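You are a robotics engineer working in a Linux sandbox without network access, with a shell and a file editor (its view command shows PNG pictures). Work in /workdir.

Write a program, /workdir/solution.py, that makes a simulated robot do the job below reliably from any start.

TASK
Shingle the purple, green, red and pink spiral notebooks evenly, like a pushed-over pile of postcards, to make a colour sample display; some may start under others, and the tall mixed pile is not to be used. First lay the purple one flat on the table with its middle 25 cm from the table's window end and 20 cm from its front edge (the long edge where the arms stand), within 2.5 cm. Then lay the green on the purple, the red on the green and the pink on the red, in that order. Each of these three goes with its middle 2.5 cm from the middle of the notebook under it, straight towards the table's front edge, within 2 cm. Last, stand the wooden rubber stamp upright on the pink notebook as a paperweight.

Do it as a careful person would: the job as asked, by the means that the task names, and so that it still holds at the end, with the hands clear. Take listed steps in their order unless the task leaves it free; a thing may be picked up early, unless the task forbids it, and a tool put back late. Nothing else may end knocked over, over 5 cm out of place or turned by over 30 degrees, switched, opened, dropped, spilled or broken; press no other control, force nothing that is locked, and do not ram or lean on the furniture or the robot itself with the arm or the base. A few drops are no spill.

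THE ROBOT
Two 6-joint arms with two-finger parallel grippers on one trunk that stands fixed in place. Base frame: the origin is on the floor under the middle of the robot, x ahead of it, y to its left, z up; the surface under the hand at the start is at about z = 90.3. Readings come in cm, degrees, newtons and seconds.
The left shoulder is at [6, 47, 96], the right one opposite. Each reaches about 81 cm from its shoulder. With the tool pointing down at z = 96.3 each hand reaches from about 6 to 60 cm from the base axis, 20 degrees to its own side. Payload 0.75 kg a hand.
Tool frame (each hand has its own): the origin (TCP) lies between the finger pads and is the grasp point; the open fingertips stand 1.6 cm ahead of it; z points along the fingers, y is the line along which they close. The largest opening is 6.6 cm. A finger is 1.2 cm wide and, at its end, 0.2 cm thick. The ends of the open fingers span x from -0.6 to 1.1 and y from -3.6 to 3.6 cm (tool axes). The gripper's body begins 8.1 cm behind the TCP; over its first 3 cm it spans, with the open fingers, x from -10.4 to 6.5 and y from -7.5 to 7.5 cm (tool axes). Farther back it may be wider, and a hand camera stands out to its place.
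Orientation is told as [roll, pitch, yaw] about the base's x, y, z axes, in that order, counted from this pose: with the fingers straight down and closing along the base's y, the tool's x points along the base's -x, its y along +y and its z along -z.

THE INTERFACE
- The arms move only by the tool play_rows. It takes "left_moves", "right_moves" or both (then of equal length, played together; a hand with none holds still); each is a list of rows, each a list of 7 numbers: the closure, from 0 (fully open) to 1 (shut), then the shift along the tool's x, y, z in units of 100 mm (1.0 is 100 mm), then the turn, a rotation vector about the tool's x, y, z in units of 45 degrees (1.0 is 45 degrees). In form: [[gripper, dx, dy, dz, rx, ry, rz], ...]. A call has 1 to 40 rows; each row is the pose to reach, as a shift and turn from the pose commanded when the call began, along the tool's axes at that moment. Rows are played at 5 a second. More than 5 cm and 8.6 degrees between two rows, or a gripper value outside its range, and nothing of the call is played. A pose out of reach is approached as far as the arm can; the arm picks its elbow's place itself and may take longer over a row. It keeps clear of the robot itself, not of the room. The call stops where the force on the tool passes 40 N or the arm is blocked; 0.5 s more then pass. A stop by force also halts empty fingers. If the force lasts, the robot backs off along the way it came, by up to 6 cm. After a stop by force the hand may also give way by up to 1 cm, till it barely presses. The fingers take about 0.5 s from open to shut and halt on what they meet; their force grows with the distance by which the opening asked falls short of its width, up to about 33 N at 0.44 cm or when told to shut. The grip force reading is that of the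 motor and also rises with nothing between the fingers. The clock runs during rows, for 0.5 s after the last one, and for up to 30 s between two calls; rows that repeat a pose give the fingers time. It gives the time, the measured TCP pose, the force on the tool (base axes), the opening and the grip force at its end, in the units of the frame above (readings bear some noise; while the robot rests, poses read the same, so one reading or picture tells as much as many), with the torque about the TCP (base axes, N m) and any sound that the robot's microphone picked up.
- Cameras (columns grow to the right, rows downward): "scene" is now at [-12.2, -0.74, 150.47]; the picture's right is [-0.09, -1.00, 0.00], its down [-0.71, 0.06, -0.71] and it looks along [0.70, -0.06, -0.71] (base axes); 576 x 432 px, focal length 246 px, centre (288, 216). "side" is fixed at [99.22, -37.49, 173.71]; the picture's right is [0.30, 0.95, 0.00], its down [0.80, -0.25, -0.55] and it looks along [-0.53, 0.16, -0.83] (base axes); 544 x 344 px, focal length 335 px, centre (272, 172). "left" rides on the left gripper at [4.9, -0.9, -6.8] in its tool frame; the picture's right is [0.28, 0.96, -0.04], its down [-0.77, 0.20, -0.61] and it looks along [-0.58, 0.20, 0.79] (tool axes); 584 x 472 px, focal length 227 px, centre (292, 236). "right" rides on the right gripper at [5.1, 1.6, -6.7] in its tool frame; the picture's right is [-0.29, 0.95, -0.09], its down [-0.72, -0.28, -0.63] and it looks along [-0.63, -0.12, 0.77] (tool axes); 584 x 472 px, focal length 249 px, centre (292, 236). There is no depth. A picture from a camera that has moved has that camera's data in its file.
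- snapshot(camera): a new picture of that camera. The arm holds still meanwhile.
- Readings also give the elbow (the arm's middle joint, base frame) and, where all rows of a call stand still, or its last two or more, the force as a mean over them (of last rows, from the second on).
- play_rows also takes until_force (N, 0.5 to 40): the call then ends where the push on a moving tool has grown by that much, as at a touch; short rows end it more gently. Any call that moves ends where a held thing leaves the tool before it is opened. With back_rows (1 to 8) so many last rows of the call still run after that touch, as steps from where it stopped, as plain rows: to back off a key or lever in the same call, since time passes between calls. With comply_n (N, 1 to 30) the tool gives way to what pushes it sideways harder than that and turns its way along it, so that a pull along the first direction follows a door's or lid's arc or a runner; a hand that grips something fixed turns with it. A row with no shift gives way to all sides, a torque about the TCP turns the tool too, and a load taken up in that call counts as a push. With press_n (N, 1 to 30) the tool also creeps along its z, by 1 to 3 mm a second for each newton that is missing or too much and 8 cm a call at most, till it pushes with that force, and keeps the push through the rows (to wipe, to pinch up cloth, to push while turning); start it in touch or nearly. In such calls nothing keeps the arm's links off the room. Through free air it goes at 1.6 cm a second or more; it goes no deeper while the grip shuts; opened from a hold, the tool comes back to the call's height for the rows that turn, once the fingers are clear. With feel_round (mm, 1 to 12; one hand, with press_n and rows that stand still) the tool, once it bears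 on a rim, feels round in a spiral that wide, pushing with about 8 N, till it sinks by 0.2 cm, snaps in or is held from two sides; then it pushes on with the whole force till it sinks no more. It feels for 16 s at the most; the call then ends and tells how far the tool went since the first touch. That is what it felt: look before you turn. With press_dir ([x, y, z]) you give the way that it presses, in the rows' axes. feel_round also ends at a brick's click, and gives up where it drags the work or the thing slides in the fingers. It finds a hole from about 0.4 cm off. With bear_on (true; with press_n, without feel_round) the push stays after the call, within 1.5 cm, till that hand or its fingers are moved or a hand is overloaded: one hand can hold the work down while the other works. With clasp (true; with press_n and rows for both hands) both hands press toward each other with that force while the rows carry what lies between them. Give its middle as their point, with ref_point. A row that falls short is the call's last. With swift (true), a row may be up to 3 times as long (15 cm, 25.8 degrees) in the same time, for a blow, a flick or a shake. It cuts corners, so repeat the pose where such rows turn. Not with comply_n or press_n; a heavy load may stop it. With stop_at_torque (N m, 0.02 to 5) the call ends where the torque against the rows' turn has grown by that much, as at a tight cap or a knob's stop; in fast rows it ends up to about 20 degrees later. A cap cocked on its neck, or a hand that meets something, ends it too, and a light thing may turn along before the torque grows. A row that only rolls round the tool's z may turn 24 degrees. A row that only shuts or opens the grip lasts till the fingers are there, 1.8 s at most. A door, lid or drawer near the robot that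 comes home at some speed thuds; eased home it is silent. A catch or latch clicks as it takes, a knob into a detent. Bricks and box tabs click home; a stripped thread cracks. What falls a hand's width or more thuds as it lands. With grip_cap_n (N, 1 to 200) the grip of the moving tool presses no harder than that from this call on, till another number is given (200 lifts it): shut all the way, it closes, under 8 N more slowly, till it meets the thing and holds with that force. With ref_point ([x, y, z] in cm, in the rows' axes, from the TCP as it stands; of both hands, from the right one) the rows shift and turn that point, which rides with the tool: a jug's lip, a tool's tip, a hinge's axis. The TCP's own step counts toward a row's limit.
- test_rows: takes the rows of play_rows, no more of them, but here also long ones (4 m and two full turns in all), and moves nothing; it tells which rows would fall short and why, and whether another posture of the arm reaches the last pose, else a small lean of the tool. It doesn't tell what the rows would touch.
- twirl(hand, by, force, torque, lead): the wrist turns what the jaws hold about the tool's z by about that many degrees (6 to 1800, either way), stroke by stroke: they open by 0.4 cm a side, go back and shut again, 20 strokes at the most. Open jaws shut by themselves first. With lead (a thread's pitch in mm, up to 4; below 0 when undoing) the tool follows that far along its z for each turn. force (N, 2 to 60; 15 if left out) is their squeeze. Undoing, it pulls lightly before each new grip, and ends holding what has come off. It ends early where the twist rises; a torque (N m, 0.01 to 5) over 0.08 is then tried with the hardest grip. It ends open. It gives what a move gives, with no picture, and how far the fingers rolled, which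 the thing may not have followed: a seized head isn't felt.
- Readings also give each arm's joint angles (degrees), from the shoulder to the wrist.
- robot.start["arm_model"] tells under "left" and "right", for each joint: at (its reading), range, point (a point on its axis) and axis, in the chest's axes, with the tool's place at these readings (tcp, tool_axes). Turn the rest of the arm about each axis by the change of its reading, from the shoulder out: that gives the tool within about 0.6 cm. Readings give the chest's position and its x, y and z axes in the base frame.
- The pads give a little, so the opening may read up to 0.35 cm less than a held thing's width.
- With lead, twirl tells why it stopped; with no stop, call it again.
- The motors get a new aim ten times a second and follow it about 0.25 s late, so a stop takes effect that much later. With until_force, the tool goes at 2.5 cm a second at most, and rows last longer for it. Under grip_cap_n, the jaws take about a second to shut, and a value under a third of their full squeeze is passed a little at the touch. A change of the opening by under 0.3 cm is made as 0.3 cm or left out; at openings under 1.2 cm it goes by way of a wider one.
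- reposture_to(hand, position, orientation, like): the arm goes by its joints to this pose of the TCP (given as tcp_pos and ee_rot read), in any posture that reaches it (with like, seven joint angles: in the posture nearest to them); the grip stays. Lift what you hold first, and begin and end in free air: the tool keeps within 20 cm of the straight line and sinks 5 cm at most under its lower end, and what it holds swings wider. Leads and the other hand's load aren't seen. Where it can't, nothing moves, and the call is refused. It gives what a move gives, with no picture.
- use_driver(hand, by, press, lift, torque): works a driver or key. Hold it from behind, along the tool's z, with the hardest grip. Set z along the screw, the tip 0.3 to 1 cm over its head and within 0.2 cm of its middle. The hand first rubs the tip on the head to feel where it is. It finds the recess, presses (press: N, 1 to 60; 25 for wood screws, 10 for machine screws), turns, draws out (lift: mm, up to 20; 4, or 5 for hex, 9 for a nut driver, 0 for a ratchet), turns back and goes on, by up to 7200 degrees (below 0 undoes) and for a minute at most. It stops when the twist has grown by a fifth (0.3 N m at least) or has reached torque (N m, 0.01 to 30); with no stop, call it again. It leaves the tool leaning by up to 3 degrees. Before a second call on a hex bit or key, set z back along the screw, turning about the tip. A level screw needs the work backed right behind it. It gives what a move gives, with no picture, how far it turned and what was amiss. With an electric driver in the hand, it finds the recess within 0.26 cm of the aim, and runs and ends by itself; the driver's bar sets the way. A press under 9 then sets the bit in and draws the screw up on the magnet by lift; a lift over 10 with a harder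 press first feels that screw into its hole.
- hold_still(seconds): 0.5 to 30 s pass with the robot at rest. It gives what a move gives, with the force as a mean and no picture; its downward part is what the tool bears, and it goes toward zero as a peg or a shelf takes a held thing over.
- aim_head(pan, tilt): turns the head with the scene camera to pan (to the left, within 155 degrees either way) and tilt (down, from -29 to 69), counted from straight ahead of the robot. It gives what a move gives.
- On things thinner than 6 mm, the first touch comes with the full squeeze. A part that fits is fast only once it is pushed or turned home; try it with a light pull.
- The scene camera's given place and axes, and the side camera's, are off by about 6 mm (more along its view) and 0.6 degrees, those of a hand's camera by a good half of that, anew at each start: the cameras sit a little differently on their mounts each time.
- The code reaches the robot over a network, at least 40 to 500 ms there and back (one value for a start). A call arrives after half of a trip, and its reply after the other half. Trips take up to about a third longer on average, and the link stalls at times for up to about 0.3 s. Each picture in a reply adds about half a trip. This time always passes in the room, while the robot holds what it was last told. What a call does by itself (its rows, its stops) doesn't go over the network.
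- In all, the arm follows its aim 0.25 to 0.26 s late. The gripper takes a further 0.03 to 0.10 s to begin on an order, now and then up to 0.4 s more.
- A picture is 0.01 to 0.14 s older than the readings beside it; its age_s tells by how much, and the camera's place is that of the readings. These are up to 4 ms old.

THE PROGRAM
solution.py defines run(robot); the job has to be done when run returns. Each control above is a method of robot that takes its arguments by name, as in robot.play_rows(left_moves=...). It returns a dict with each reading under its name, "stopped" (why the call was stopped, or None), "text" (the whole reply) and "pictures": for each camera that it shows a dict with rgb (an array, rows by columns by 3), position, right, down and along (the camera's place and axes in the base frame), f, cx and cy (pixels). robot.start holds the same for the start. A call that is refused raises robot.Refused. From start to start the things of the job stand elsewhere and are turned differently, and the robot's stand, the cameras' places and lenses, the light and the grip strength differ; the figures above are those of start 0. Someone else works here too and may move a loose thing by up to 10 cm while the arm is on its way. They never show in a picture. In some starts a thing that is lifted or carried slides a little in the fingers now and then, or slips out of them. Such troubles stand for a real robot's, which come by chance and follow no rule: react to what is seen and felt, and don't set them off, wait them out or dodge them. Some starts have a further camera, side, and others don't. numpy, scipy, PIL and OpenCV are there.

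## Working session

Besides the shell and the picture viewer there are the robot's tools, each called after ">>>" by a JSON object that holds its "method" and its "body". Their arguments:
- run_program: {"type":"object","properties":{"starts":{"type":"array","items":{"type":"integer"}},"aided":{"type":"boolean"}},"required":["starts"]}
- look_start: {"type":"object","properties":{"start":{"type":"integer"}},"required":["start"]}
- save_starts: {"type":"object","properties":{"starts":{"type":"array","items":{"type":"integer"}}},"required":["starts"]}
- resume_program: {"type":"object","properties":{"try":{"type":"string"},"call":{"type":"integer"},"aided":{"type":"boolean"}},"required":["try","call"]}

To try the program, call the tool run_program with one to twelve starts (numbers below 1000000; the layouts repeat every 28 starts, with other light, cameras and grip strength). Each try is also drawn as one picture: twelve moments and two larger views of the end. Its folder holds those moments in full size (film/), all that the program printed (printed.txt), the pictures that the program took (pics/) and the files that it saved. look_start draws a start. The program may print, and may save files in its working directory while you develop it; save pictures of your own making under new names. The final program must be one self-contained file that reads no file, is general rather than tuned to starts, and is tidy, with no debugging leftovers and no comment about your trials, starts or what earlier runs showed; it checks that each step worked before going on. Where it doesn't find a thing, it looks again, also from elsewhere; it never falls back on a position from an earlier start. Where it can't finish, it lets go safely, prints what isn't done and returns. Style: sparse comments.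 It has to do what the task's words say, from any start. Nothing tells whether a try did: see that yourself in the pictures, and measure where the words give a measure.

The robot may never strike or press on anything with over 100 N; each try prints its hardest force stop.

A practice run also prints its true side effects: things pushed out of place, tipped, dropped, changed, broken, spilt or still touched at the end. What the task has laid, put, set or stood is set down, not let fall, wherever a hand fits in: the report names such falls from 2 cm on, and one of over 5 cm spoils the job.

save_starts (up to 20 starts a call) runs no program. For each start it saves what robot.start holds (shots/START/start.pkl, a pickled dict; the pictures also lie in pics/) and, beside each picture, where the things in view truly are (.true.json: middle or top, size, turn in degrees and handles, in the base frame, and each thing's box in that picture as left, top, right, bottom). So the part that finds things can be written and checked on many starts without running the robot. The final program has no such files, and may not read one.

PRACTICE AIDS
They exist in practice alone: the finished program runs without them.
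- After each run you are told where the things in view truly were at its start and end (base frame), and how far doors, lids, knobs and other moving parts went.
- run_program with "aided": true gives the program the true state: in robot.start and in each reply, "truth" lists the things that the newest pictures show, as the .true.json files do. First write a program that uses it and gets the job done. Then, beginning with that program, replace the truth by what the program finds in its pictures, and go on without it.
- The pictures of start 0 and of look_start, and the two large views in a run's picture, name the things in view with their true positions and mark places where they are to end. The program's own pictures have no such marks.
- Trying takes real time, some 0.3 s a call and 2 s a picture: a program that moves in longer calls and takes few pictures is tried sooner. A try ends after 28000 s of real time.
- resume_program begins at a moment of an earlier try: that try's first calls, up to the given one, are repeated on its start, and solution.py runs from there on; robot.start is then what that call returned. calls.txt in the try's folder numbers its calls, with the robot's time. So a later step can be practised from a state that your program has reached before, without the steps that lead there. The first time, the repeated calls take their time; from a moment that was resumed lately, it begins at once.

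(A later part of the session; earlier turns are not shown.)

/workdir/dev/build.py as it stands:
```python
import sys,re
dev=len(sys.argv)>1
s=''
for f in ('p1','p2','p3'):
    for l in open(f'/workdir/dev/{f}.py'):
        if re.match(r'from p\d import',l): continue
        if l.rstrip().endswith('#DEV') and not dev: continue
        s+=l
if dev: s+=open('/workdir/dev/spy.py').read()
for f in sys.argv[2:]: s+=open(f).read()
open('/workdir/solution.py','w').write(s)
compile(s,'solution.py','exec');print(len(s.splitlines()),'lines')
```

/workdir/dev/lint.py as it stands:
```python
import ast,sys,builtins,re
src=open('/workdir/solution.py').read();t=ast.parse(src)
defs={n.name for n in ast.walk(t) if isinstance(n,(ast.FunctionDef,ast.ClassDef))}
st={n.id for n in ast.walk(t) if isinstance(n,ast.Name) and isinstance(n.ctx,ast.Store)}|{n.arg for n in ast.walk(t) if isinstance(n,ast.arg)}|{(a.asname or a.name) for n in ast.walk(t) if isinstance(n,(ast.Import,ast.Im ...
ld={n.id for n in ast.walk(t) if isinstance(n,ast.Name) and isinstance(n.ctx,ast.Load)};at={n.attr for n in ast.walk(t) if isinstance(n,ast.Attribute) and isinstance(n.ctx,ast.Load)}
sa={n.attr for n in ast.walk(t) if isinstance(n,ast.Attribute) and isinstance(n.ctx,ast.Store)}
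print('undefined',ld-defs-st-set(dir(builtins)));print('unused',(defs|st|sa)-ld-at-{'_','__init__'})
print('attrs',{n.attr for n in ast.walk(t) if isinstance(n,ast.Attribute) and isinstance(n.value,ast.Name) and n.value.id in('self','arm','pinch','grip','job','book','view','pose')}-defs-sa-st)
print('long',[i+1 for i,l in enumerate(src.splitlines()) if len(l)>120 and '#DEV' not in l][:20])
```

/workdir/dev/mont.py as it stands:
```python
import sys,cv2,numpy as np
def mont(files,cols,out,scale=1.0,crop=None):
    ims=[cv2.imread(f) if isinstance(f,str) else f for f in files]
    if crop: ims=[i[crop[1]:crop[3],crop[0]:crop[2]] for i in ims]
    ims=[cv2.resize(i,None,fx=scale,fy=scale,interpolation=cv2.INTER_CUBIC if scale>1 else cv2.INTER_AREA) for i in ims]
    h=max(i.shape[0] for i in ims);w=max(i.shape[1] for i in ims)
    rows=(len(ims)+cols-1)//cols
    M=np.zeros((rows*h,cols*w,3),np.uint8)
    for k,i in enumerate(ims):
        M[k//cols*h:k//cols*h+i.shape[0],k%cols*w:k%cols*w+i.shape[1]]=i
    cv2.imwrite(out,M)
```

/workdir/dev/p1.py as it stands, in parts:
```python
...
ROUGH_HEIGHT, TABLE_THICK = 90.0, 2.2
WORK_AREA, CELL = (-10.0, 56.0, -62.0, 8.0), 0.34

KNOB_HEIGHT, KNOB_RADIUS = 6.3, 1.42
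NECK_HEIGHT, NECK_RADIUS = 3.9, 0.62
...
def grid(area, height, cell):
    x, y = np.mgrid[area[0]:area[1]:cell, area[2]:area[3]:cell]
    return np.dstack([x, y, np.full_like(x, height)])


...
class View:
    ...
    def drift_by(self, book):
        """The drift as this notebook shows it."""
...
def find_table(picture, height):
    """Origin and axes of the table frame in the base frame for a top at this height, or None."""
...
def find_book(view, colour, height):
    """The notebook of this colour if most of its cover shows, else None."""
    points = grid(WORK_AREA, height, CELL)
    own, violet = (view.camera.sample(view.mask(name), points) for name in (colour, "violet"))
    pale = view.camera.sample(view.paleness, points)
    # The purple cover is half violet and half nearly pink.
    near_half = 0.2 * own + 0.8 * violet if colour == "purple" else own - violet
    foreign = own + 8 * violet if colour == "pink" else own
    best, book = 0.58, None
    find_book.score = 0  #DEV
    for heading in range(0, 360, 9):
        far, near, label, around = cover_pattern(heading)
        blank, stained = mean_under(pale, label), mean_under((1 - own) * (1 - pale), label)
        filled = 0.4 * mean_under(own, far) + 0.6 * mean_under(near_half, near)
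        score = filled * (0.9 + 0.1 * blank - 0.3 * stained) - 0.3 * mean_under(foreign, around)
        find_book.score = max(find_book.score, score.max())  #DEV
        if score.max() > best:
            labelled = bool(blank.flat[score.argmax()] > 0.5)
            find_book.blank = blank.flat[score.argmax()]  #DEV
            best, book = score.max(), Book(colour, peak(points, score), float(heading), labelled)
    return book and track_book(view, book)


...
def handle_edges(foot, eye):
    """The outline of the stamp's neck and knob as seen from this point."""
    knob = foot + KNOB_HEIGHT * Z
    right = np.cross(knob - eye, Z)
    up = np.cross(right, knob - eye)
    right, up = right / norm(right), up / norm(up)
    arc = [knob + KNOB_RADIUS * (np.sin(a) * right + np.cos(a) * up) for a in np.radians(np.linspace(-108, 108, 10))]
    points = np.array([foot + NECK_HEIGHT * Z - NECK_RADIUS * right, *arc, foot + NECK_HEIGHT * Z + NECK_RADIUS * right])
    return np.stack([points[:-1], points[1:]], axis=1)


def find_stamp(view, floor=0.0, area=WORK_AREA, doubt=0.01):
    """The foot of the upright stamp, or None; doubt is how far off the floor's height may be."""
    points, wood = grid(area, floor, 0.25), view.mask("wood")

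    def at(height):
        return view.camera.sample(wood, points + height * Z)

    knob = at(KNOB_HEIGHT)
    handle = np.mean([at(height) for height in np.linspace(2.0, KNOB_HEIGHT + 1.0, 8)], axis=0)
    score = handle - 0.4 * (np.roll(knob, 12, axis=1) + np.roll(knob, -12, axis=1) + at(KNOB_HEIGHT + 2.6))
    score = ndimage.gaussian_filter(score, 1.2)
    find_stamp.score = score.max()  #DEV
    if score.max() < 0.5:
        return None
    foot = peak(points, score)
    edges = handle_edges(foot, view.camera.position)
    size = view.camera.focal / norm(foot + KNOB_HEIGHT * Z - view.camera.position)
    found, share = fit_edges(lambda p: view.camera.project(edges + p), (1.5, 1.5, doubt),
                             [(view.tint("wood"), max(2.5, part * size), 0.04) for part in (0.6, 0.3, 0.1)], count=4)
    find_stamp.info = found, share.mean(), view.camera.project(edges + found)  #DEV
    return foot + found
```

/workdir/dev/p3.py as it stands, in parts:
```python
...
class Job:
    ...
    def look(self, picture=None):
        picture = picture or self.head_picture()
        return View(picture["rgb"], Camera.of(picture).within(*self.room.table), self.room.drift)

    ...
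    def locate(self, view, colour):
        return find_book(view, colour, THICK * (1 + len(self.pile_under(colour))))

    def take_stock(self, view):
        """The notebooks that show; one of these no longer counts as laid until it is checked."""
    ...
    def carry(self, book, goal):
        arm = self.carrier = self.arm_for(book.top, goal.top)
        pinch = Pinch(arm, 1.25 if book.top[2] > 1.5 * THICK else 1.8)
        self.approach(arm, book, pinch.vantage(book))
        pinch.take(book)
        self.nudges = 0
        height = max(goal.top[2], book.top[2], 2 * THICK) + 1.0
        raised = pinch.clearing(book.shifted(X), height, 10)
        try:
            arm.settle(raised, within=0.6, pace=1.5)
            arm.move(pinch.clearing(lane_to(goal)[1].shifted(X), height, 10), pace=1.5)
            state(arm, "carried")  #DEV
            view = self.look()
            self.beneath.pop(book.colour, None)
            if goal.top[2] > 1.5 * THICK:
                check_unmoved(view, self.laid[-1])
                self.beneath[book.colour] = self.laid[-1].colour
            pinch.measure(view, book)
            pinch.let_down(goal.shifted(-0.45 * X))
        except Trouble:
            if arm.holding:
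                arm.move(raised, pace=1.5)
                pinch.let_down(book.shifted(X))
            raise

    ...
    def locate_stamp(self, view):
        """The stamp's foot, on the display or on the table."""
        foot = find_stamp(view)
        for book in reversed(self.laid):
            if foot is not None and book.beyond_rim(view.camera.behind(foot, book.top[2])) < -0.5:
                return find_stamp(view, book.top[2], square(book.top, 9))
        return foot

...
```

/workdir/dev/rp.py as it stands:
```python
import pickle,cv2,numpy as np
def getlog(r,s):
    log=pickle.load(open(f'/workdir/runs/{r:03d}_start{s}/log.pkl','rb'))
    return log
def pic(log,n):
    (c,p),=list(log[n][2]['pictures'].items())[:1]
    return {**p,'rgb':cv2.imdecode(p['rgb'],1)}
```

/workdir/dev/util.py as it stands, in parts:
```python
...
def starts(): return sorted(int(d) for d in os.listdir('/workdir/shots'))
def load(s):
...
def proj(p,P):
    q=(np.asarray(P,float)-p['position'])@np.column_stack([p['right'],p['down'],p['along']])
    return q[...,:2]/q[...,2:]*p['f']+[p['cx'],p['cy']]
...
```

```bash
cd /workdir/dev; sed -i 's/goal.shifted(-0.45 \* X)/goal.shifted(-0.2 * X)/' p3.py; cat t30.py; echo ------; cat t32.py; echo -----; ls /workdir/shots | tr '\n' ' '; ls /workdir; cat fin.py
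```

```text
# replay track_book on logged head looks; error against truth by tag and colour
from p2 import *
from rp import *
import glob,re,sys,collections
from multiprocessing import Pool
np.set_printoptions(precision=2,suppress=True,linewidth=220)
def one(d):
    cv2.setNumThreads(1)
    r,s=map(int,re.findall(r'\d+',d));log=getlog(r,s);out=[];fr=None
    for l in open(d+'/notes.txt'):
        m=re.match(r'\d+ \d+s table \[(.*?)\] \[(.*?)\]',l)
        if m: fr=np.array(m[1].split(),float),turn(np.array(m[2].split(),float))
        m=re.match(r'(\d+) \d+s (locate|track|unmoved)( LOST)? (\w+) \[(.*?)\] (\S+) \[(.*?)\] err \[(.*?)\] (\S+)',l)
        if m and 'scene' in log[int(m[1])][2]['pictures']:
            top,err=np.array(m[5].split(),float),np.array(m[8].split(),float)
            if norm(err)>1 or abs(err[2])>.4: continue
            p=pic(log,int(m[1]));v=View(p['rgb'],Camera.of(p).within(*fr))
            b=Book(m[4],top+[.3,-.2,0],float(m[6])+2,len(m[7].split())>4);f=track_book(v,b)
            e=f.top-top+err if f else np.full(3,np.nan)
            out.append((m[2],m[4],r,s,int(m[1]),*err[:2],float(m[9]),*e[:2],f.heading-float(m[6])+float(m[9]) if f else np.nan,np.mean(np.array(m[7].split(),float)),track_book.share.mean()))
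    A=np.array([o[5:] for o in out]);loc=np.array([o[0]=='locate' for o in out]);mean=np.nanmean(A[loc,:6],0)
    return [(*o[:5],*(np.array(o[5:11])-mean),*o[11:]) for o in out],mean
R=Pool(4).map(one,sorted(sum([glob.glob(f'/workdir/runs/{int(r):03d}_*') for r in sys.argv[1:]],[])))
print('per start mean',np.mean([r[1] for r in R],0),np.std([r[1] for r in R],0))
G=collections.defaultdict(list)
for r in R:
    for o in r[0]: G[o[:2]].append(o[5:])
for k in sorted(G):
    A=np.array(G[k]);print(*k,len(A),'lost',np.isnan(A[:,3]).sum(),np.nanmean(A[:,:6],0),np.nanstd(A[:,:6],0),'min share',A[:,6:].min(0))
------
# lies_there on logged 'unmoved' looks, at the last located place and at shifted places
from p2 import *
from rp import *
import glob,re,sys,collections
C=collections.Counter()
for d in sorted(sum([glob.glob(f'/workdir/runs/{int(r):03d}_*') for r in sys.argv[1:]],[])):
    r,s=map(int,re.findall(r'\d+',d));log=getlog(r,s);last={};dr=None
    for l in open(d+'/notes.txt'):
        m=re.match(r'\d+ \d+s table \[(.*?)\] \[(.*?)\]',l)
        if m: fr=np.array(m[1].split(),float),turn(np.array(m[2].split(),float))
        if m and dr is None: p=pic(log,4);v=View(p['rgb'],Camera.of(p).within(*fr));dr=v.drift_by(find_book(v,'red',.8))
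        m=re.match(r'(\d+) \d+s (locate|unmoved)( LOST)? (\w+) \[(.*?)\] (\S+) ',l)
        if m and m[2]=='locate': last[m[4]]=Book(m[4],np.array(m[5].split(),float),float(m[6]),False)
        elif m:
            p=pic(log,int(m[1]));v=View(p['rgb'],Camera.of(p).within(*fr),dr);b=last[m[4]]
            k=(m[4],*[int(lies_there(v,b.shifted(o))) for o in(0*X,2*X,-2*X,2*Y,-2*Y)]);C[k]+=1
            if not k[1]: print(r,s,m[1],m[4])
print(*sorted(C.items()),sep='\n')
-----
0 1 10 1013 11 115 12 13 14 144 15 16 17 18 19 2 20 2022 21 22 23 24 25 26 27 28 3 3031 4 40040 5 50049 57 6 600058 7 700067 8 86 9 dev
pics
runs
shots
solution.py
start0
# true end state of aided runs, in the true table frame
import sys,glob,re
from p2 import *
from rp import *
np.set_printoptions(precision=1,suppress=True,linewidth=220)
A=[]
for d in sorted(sum([glob.glob(f'/workdir/runs/{int(r):03d}_*') for r in sys.argv[1:]],[])):
    r,s=map(int,re.findall(r'\d+',d));log=getlog(r,s)
    tr=log[0][2]['truth'];tab=[t for t in tr if 'table' in t['name']][0];zt=tab['top'][2]
    top=sorted([t for t in tr if t['name']=='spiral notebook' and zt+.7<t['centre'][2]<zt+2],key=lambda t:t['centre'][1])
    v=np.array(top[1]['centre'])-top[0]['centre'];v[2]=0;v/=norm(v);u=np.array([v[1],-v[0],0]);O=np.array(tab['top'])-28*u+25*v;R=np.column_stack([u,v,Z]);yaw=np.degrees(np.arctan2(u[1],u[0]))
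    T=[(t['name'][0],R.T@(t['centre']-O),wrap(t['yaw']-yaw+90,180),t['tilt']) for t in log[-1][2]['truth'] if t['name'] in('spiral notebook','rubber stamp') and (R.T@(t['centre']-O))[1]>-62]
    T.sort(key=lambda t:t[1][2]);prev=np.array([22.5,-25,0]);out=[]
    for t in T[:4]:
        e=t[1]-prev+[2.5,0,0];prev=t[1];out.append('(%.1f %.1f y%.0f t%d)'%(*e[:2],t[2],t[3]));A.append([*e[:2],t[2]])
    print(r,s,*out,'stamp',T[-1][1]-prev,T[-1][3])
print(np.mean(A,0).round(2).tolist(),np.std(A,0).round(2).tolist())
```

>>> {"method": "save_starts", "body": {"starts": [3001,3002,3003,3004,3005,3006,3007,3008,3009,3010,3011,3012,3013,3014,3015,3016,3017,3018,3019,3020]}}

```text
shots/3001: start.pkl, pics/000_scene.true.json, pics/000_right.true.json, pics/000_left.true.json, pics/000_side.true.json
shots/3002: start.pkl, pics/000_scene.true.json, pics/000_right.true.json, pics/000_left.true.json, pics/000_side.true.json
shots/3003: start.pkl, pics/000_scene.true.json, pics/000_right.true.json, pics/000_left.true.json, pics/000_side.true.json
shots/3004: start.pkl, pics/000_scene.true.json, pics/000_right.true.json, pics/000_left.true.json, pics/000_side.true.json
shots/3005: start.pkl, pics/000_scene.true.json, pics/000_right.true.json, pics/000_left.true.json, pics/000_side.true.json
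shots/3006: start.pkl, pics/000_scene.true.json, pics/000_right.true.json, pics/000_left.true.json, pics/000_side.true.json
shots/3007: start.pkl, pics/000_scene.true.json, pics/000_right.true.json, pics/000_left.true.json, pics/000_side.true.json
shots/3008: start.pkl, pics/000_scene.true.json, pics/000_right.true.json, pics/000_left.true.json, pics/000_side.true.json
shots/3009: start.pkl, pics/000_scene.true.json, pics/000_right.true.json, pics/000_left.true.json, pics/000_side.true.json
shots/3010: start.pkl, pics/000_scene.true.json, pics/000_right.true.json, pics/000_left.true.json, pics/000_side.true.json
shots/3011: start.pkl, pics/000_scene.true.json, pics/000_right.true.json, pics/000_left.true.json, pics/000_side.true.json
shots/3012: start.pkl, pics/000_scene.true.json, pics/000_right.true.json, pics/000_left.true.json, pics/000_side.true.json
shots/3013: start.pkl, pics/000_scene.true.json, pics/000_right.true.json, pics/000_left.true.json, pics/000_side.true.json
shots/3014: start.pkl, pics/000_scene.true.json, pics/000_right.true.json, pics/000_left.true.json, pics/000_side.true.json
shots/3015: start.pkl, pics/000_scene.true.json, pics/000_right.true.json, pics/000_left.true.json, pics/000_side.true.json
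shots/3016: start.pkl, pics/000_scene.true.json, pics/000_right.true.json, pics/000_left.true.json, pics/000_side.true.json
shots/3017: start.pkl, pics/000_scene.true.json, pics/000_right.true.json, pics/000_left.true.json, pics/000_side.true.json
shots/3018: start.pkl, pics/000_scene.true.json, pics/000_right.true.json, pics/000_left.true.json, pics/000_side.true.json
shots/3019: start.pkl, pics/000_scene.true.json, pics/000_right.true.json, pics/000_left.true.json, pics/000_side.true.json
shots/3020: start.pkl, pics/000_scene.true.json, pics/000_right.true.json, pics/000_left.true.json, pics/000_side.true.json
```

```bash
cd /workdir/dev; grep -l "shots" t*.py | tr '\n' ' '; echo; cat util.py; for f in $(ls -t $(grep -l shots t*.py) | head -1); do echo == $f; cat $f; done; python3 - <<'E'
import json
d=json.load(open('/workdir/shots/3001/pics/000_scene.true.json'))
d=d if isinstance(d,list) else d.get('things',d)
for t in d:
    if 'stamp' in t['name'] or 'table' in t['name']: print(t)
E
```

```text
t10.py t29.py t_ik.py 
import json,glob,pickle,os,numpy as np,cv2
from mont import mont
def starts(): return sorted(int(d) for d in os.listdir('/workdir/shots'))
def load(s):
    d=pickle.load(open(f'/workdir/shots/{s}/start.pkl','rb'))
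    th={}
    for f in glob.glob(f'/workdir/shots/{s}/pics/*.true.json'):
        for t in json.load(open(f))['things']:
            th[(t['name'],tuple(t.get('centre',t.get('top'))))]=t
    T=[t for t in th.values() if 'table' in t['name']][0]
    nb=[t for t in th.values() if t['name']=='spiral notebook' and t['centre'][2]<T['top'][2]+2]
    top=sorted([t for t in nb if t['centre'][2]>T['top'][2]+.7],key=lambda t:t['centre'][1])
    bot=sorted([t for t in nb if t['centre'][2]<=T['top'][2]+.7],key=lambda t:t['centre'][1])
    v=np.array(top[1]['centre'])-top[0]['centre']; v[2]=0; v/=np.linalg.norm(v)
    u=np.array([v[1],-v[0],0])
    c=np.array(T['top'])-28*u+25*v
    tr=dict(corner=c,u=u,v=v,purple=np.array(top[0]['centre']),red=np.array(top[1]['centre']),green=np.array(bot[0]['centre']),pink=np.array(bot[1]['centre']),stamp=[t for t in th.values() if t['name']=='rubber stamp'][0])
    return d,tr
def proj(p,P):
    q=(np.asarray(P,float)-p['position'])@np.column_stack([p['right'],p['down'],p['along']])
    return q[...,:2]/q[...,2:]*p['f']+[p['cx'],p['cy']]
def rect(p,o,a,b,ra,rb,res):
    A,B=np.meshgrid(np.arange(*ra,res),np.arange(*rb,res))
    uv=proj(p,o+A[...,None]*a+B[...,None]*b).astype(np.float32)
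    return cv2.remap(p['rgb'],uv[...,0],uv[...,1],cv2.INTER_LINEAR)
== t29.py
import glob,pickle,types
from p3 import *
np.set_printoptions(precision=0,suppress=True,linewidth=220)
for f in sorted(glob.glob('/workdir/shots/*/start.pkl'))[:22]:
    st=pickle.load(open(f,'rb'));rob=types.SimpleNamespace(start=st);out=[]
    for name in('left','right'):
        arm=Arm(rob,name,(90*Z,np.eye(3)));r=arm.reading
        mount=Camera.of(st['pictures'][name]).within(r.position,r.axes)
        book=Book('red',np.array([2.6,-30,.8]),0.,True)
        pose=Pose(book.top - 11 * book.ahead + 8.3 * Z, tool_axes(25, book.skew, 90 * arm.side))
        fing=mount.project(FINGER_EDGES).reshape(-1,2)
        out.append(name[0]+' finger top %.0f'%fing[:,1].min())
        for d in(0,1,2,3):
            p=pose.shifted(d*pose.axes[:,0]);px=mount.carried(p.position,p.axes).project(book.edges()).reshape(-1,2)
            out.append('%4.0f..%3.0f'%(px[:,1].min(),px[:,1].max()))
    print(f.split('/')[-2].rjust(3),*out)
{'name': 'packing table window end', 'top': [53.9, -8.4, 90.5], 'size': [44.0, 52.0], 'yaw': -87.0}
{'name': 'rubber stamp', 'centre': [59.1, -26.4, 94.4], 'size': [6.2, 3.0, 7.8], 'yaw': 80.0, 'tilt': 0, 'foot_top_z': [90.5, 98.3], 'box': [361, 149, 376, 170]}
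```

```bash
cd /workdir/dev; cat > t33.py <<'E'
# whole first look on saved starts: table, books, piles, stamp
import sys,types,builtins
builtins.note=builtins.seen=builtins.state=builtins.draw=lambda *a,**k:None
from p3 import *
import util
from multiprocessing import Pool
np.set_printoptions(precision=1,suppress=True,linewidth=220)
def one(s):
    cv2.setNumThreads(1)
    try: d,tr=util.load(s)
    except Exception as e: return s,'load '+repr(e),True
    job=Job(types.SimpleNamespace(start=d));p=d['pictures']['scene']
    t=find_table(p,ROUGH_HEIGHT)
    if t is None: return s,'no table',True
    job.room.table=t;v=job.look(p);b=job.locate(v,'red') or job.locate(v,'pink')
    if b: job.room.drift=v.drift_by(b)
    v=job.look(p);loose=job.take_stock(v);foot=job.locate_stamp(v)
    R=np.column_stack([tr['u'],tr['v'],Z]);T=lambda q:R.T@(np.array(q)-tr['corner'])
    e={c:(loose[c].top-T(tr[c]))[:2] for c in loose};es=None if foot is None else (foot-T(tr['stamp']['centre']))[:2]
    bad=job.beneath!={'purple':'green','red':'pink'} or set(loose)!={'purple','red'} or foot is None or max(map(norm,[*e.values(),es]))>1.8 or tr['stamp']['tilt']>2
    return s,f"{job.beneath} {e} stamp {es} tilt {tr['stamp']['tilt']} drift {job.room.drift:.1f}",bad
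S=[s for s in util.starts() if int(sys.argv[1])<=s<=int(sys.argv[2])]
R=Pool(4).map(one,S)
for s,m,bad in R:
    if bad: print(s,m)
print(len(R),'starts',sum(r[2] for r in R),'flagged')
E
time python3 t33.py 3001 3020
```

```text
3001 {'purple': 'green', 'red': 'pink'} {'purple': array([0. , 0.2]), 'red': array([-0. ,  0.1])} stamp [-1.9  1.8] tilt 0 drift -6.1
3003 {'purple': 'green', 'red': 'pink'} {'purple': array([ 0.1, -0. ]), 'red': array([ 0.1, -0. ])} stamp None tilt 0 drift 3.7
3007 {'purple': 'green', 'red': 'pink'} {'purple': array([-0.2,  1.2]), 'red': array([-0.2,  0.5])} stamp [-5.1  2.7] tilt 0 drift -3.4
3013 {'purple': 'green', 'red': 'pink'} {'purple': array([-0.3,  0.8]), 'red': array([-0.2,  0.3])} stamp [-29.  -10.7] tilt 0 drift -4.9
20 starts 4 flagged
real	0m21.609s
user	0m40.254s
sys	0m0.182s
```

```bash
cd /workdir/dev; python3 - <<'E'
import cv2,numpy as np,util
ims=[]
for s in (3001,3003,3007,3013):
    d,tr=util.load(s);p=d['pictures']['scene'];im=np.ascontiguousarray(p['rgb'][...,::-1]).copy()
    u,v=util.proj(p,tr['stamp']['centre']).astype(int)
    c=cv2.resize(im[v-60:v+60,u-70:u+70],None,fx=2.5,fy=2.5,interpolation=cv2.INTER_CUBIC);cv2.circle(c,(175,150),40,(0,255,0),1);ims.append(c)
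cv2.imwrite('/tmp/a.png',np.hstack(ims))
E
```

```text
(no output)
```

View /tmp/a.png

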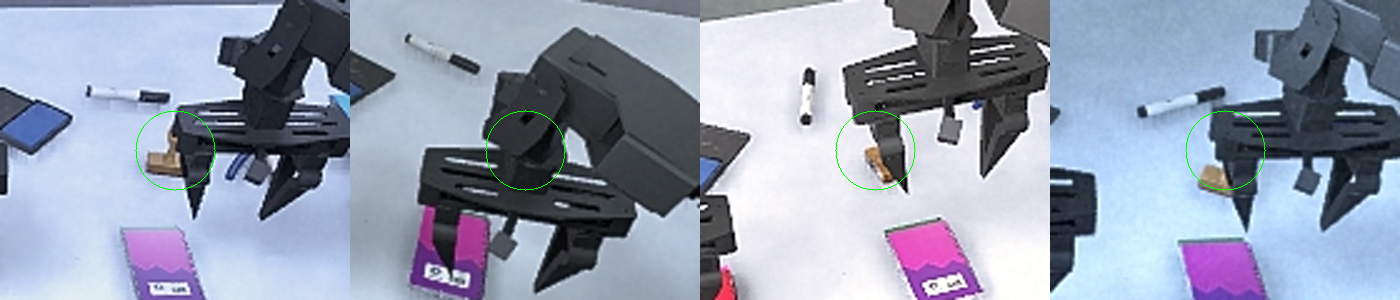

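```bash
cd /workdir/dev; python3 - <<'E'
s=open('p1.py').read()
s=s.replace('''WORK_AREA, CELL = (-10.0, 56.0, -62.0, 8.0), 0.34
''','''BOOK_AREA, STAMP_AREA, CELL = (-10.0, 56.0, -62.0, 8.0), (1.5, 56.0, -62.0, -1.5), 0.34
''')
s=s.replace('grid(WORK_AREA, height, CELL)','grid(BOOK_AREA, height, CELL)').replace('area=WORK_AREA','area=STAMP_AREA')
s=s.replace('''    knob = foot + KNOB_HEIGHT * Z
    right = np.cross''','''    neck, knob = foot + NECK_HEIGHT * Z, foot + KNOB_HEIGHT * Z
    right = np.cross''')
s=s.replace('''np.array([foot + NECK_HEIGHT * Z - NECK_RADIUS * right, *arc, foot + NECK_HEIGHT * Z + NECK_RADIUS * right])''','''np.array([neck - NECK_RADIUS * right, *arc, neck + NECK_RADIUS * right])''')
open('p1.py','w').write(s)
E
grep -n WORK_AREA p?.py spy.py; python3 t33.py 3001 3020; python3 build.py; python3 lint.py; grep -n "DEV\|note(\|state(\|seen(\|draw(" ../solution.py
```

```text
3001 {'purple': 'green', 'red': 'pink'} {'purple': array([0. , 0.2]), 'red': array([-0. ,  0.1])} stamp [-1.9  1.8] tilt 0 drift -6.1
3003 {'purple': 'green', 'red': 'pink'} {'purple': array([ 0.1, -0. ]), 'red': array([ 0.1, -0. ])} stamp None tilt 0 drift 3.7
3007 {'purple': 'green', 'red': 'pink'} {'purple': array([-0.2,  1.2]), 'red': array([-0.2,  0.5])} stamp [-5.1  2.7] tilt 0 drift -3.4
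3013 {'purple': 'green', 'red': 'pink'} {'purple': array([-0.3,  0.8]), 'red': array([-0.2,  0.3])} stamp [-5.7  3.8] tilt 0 drift -4.9
20 starts 4 flagged
1141 lines
undefined set()
unused {'run'}
attrs set()
long []
677:    def withdraw(self):
1135:                    arm.withdraw()
1140:            arm.withdraw()
```

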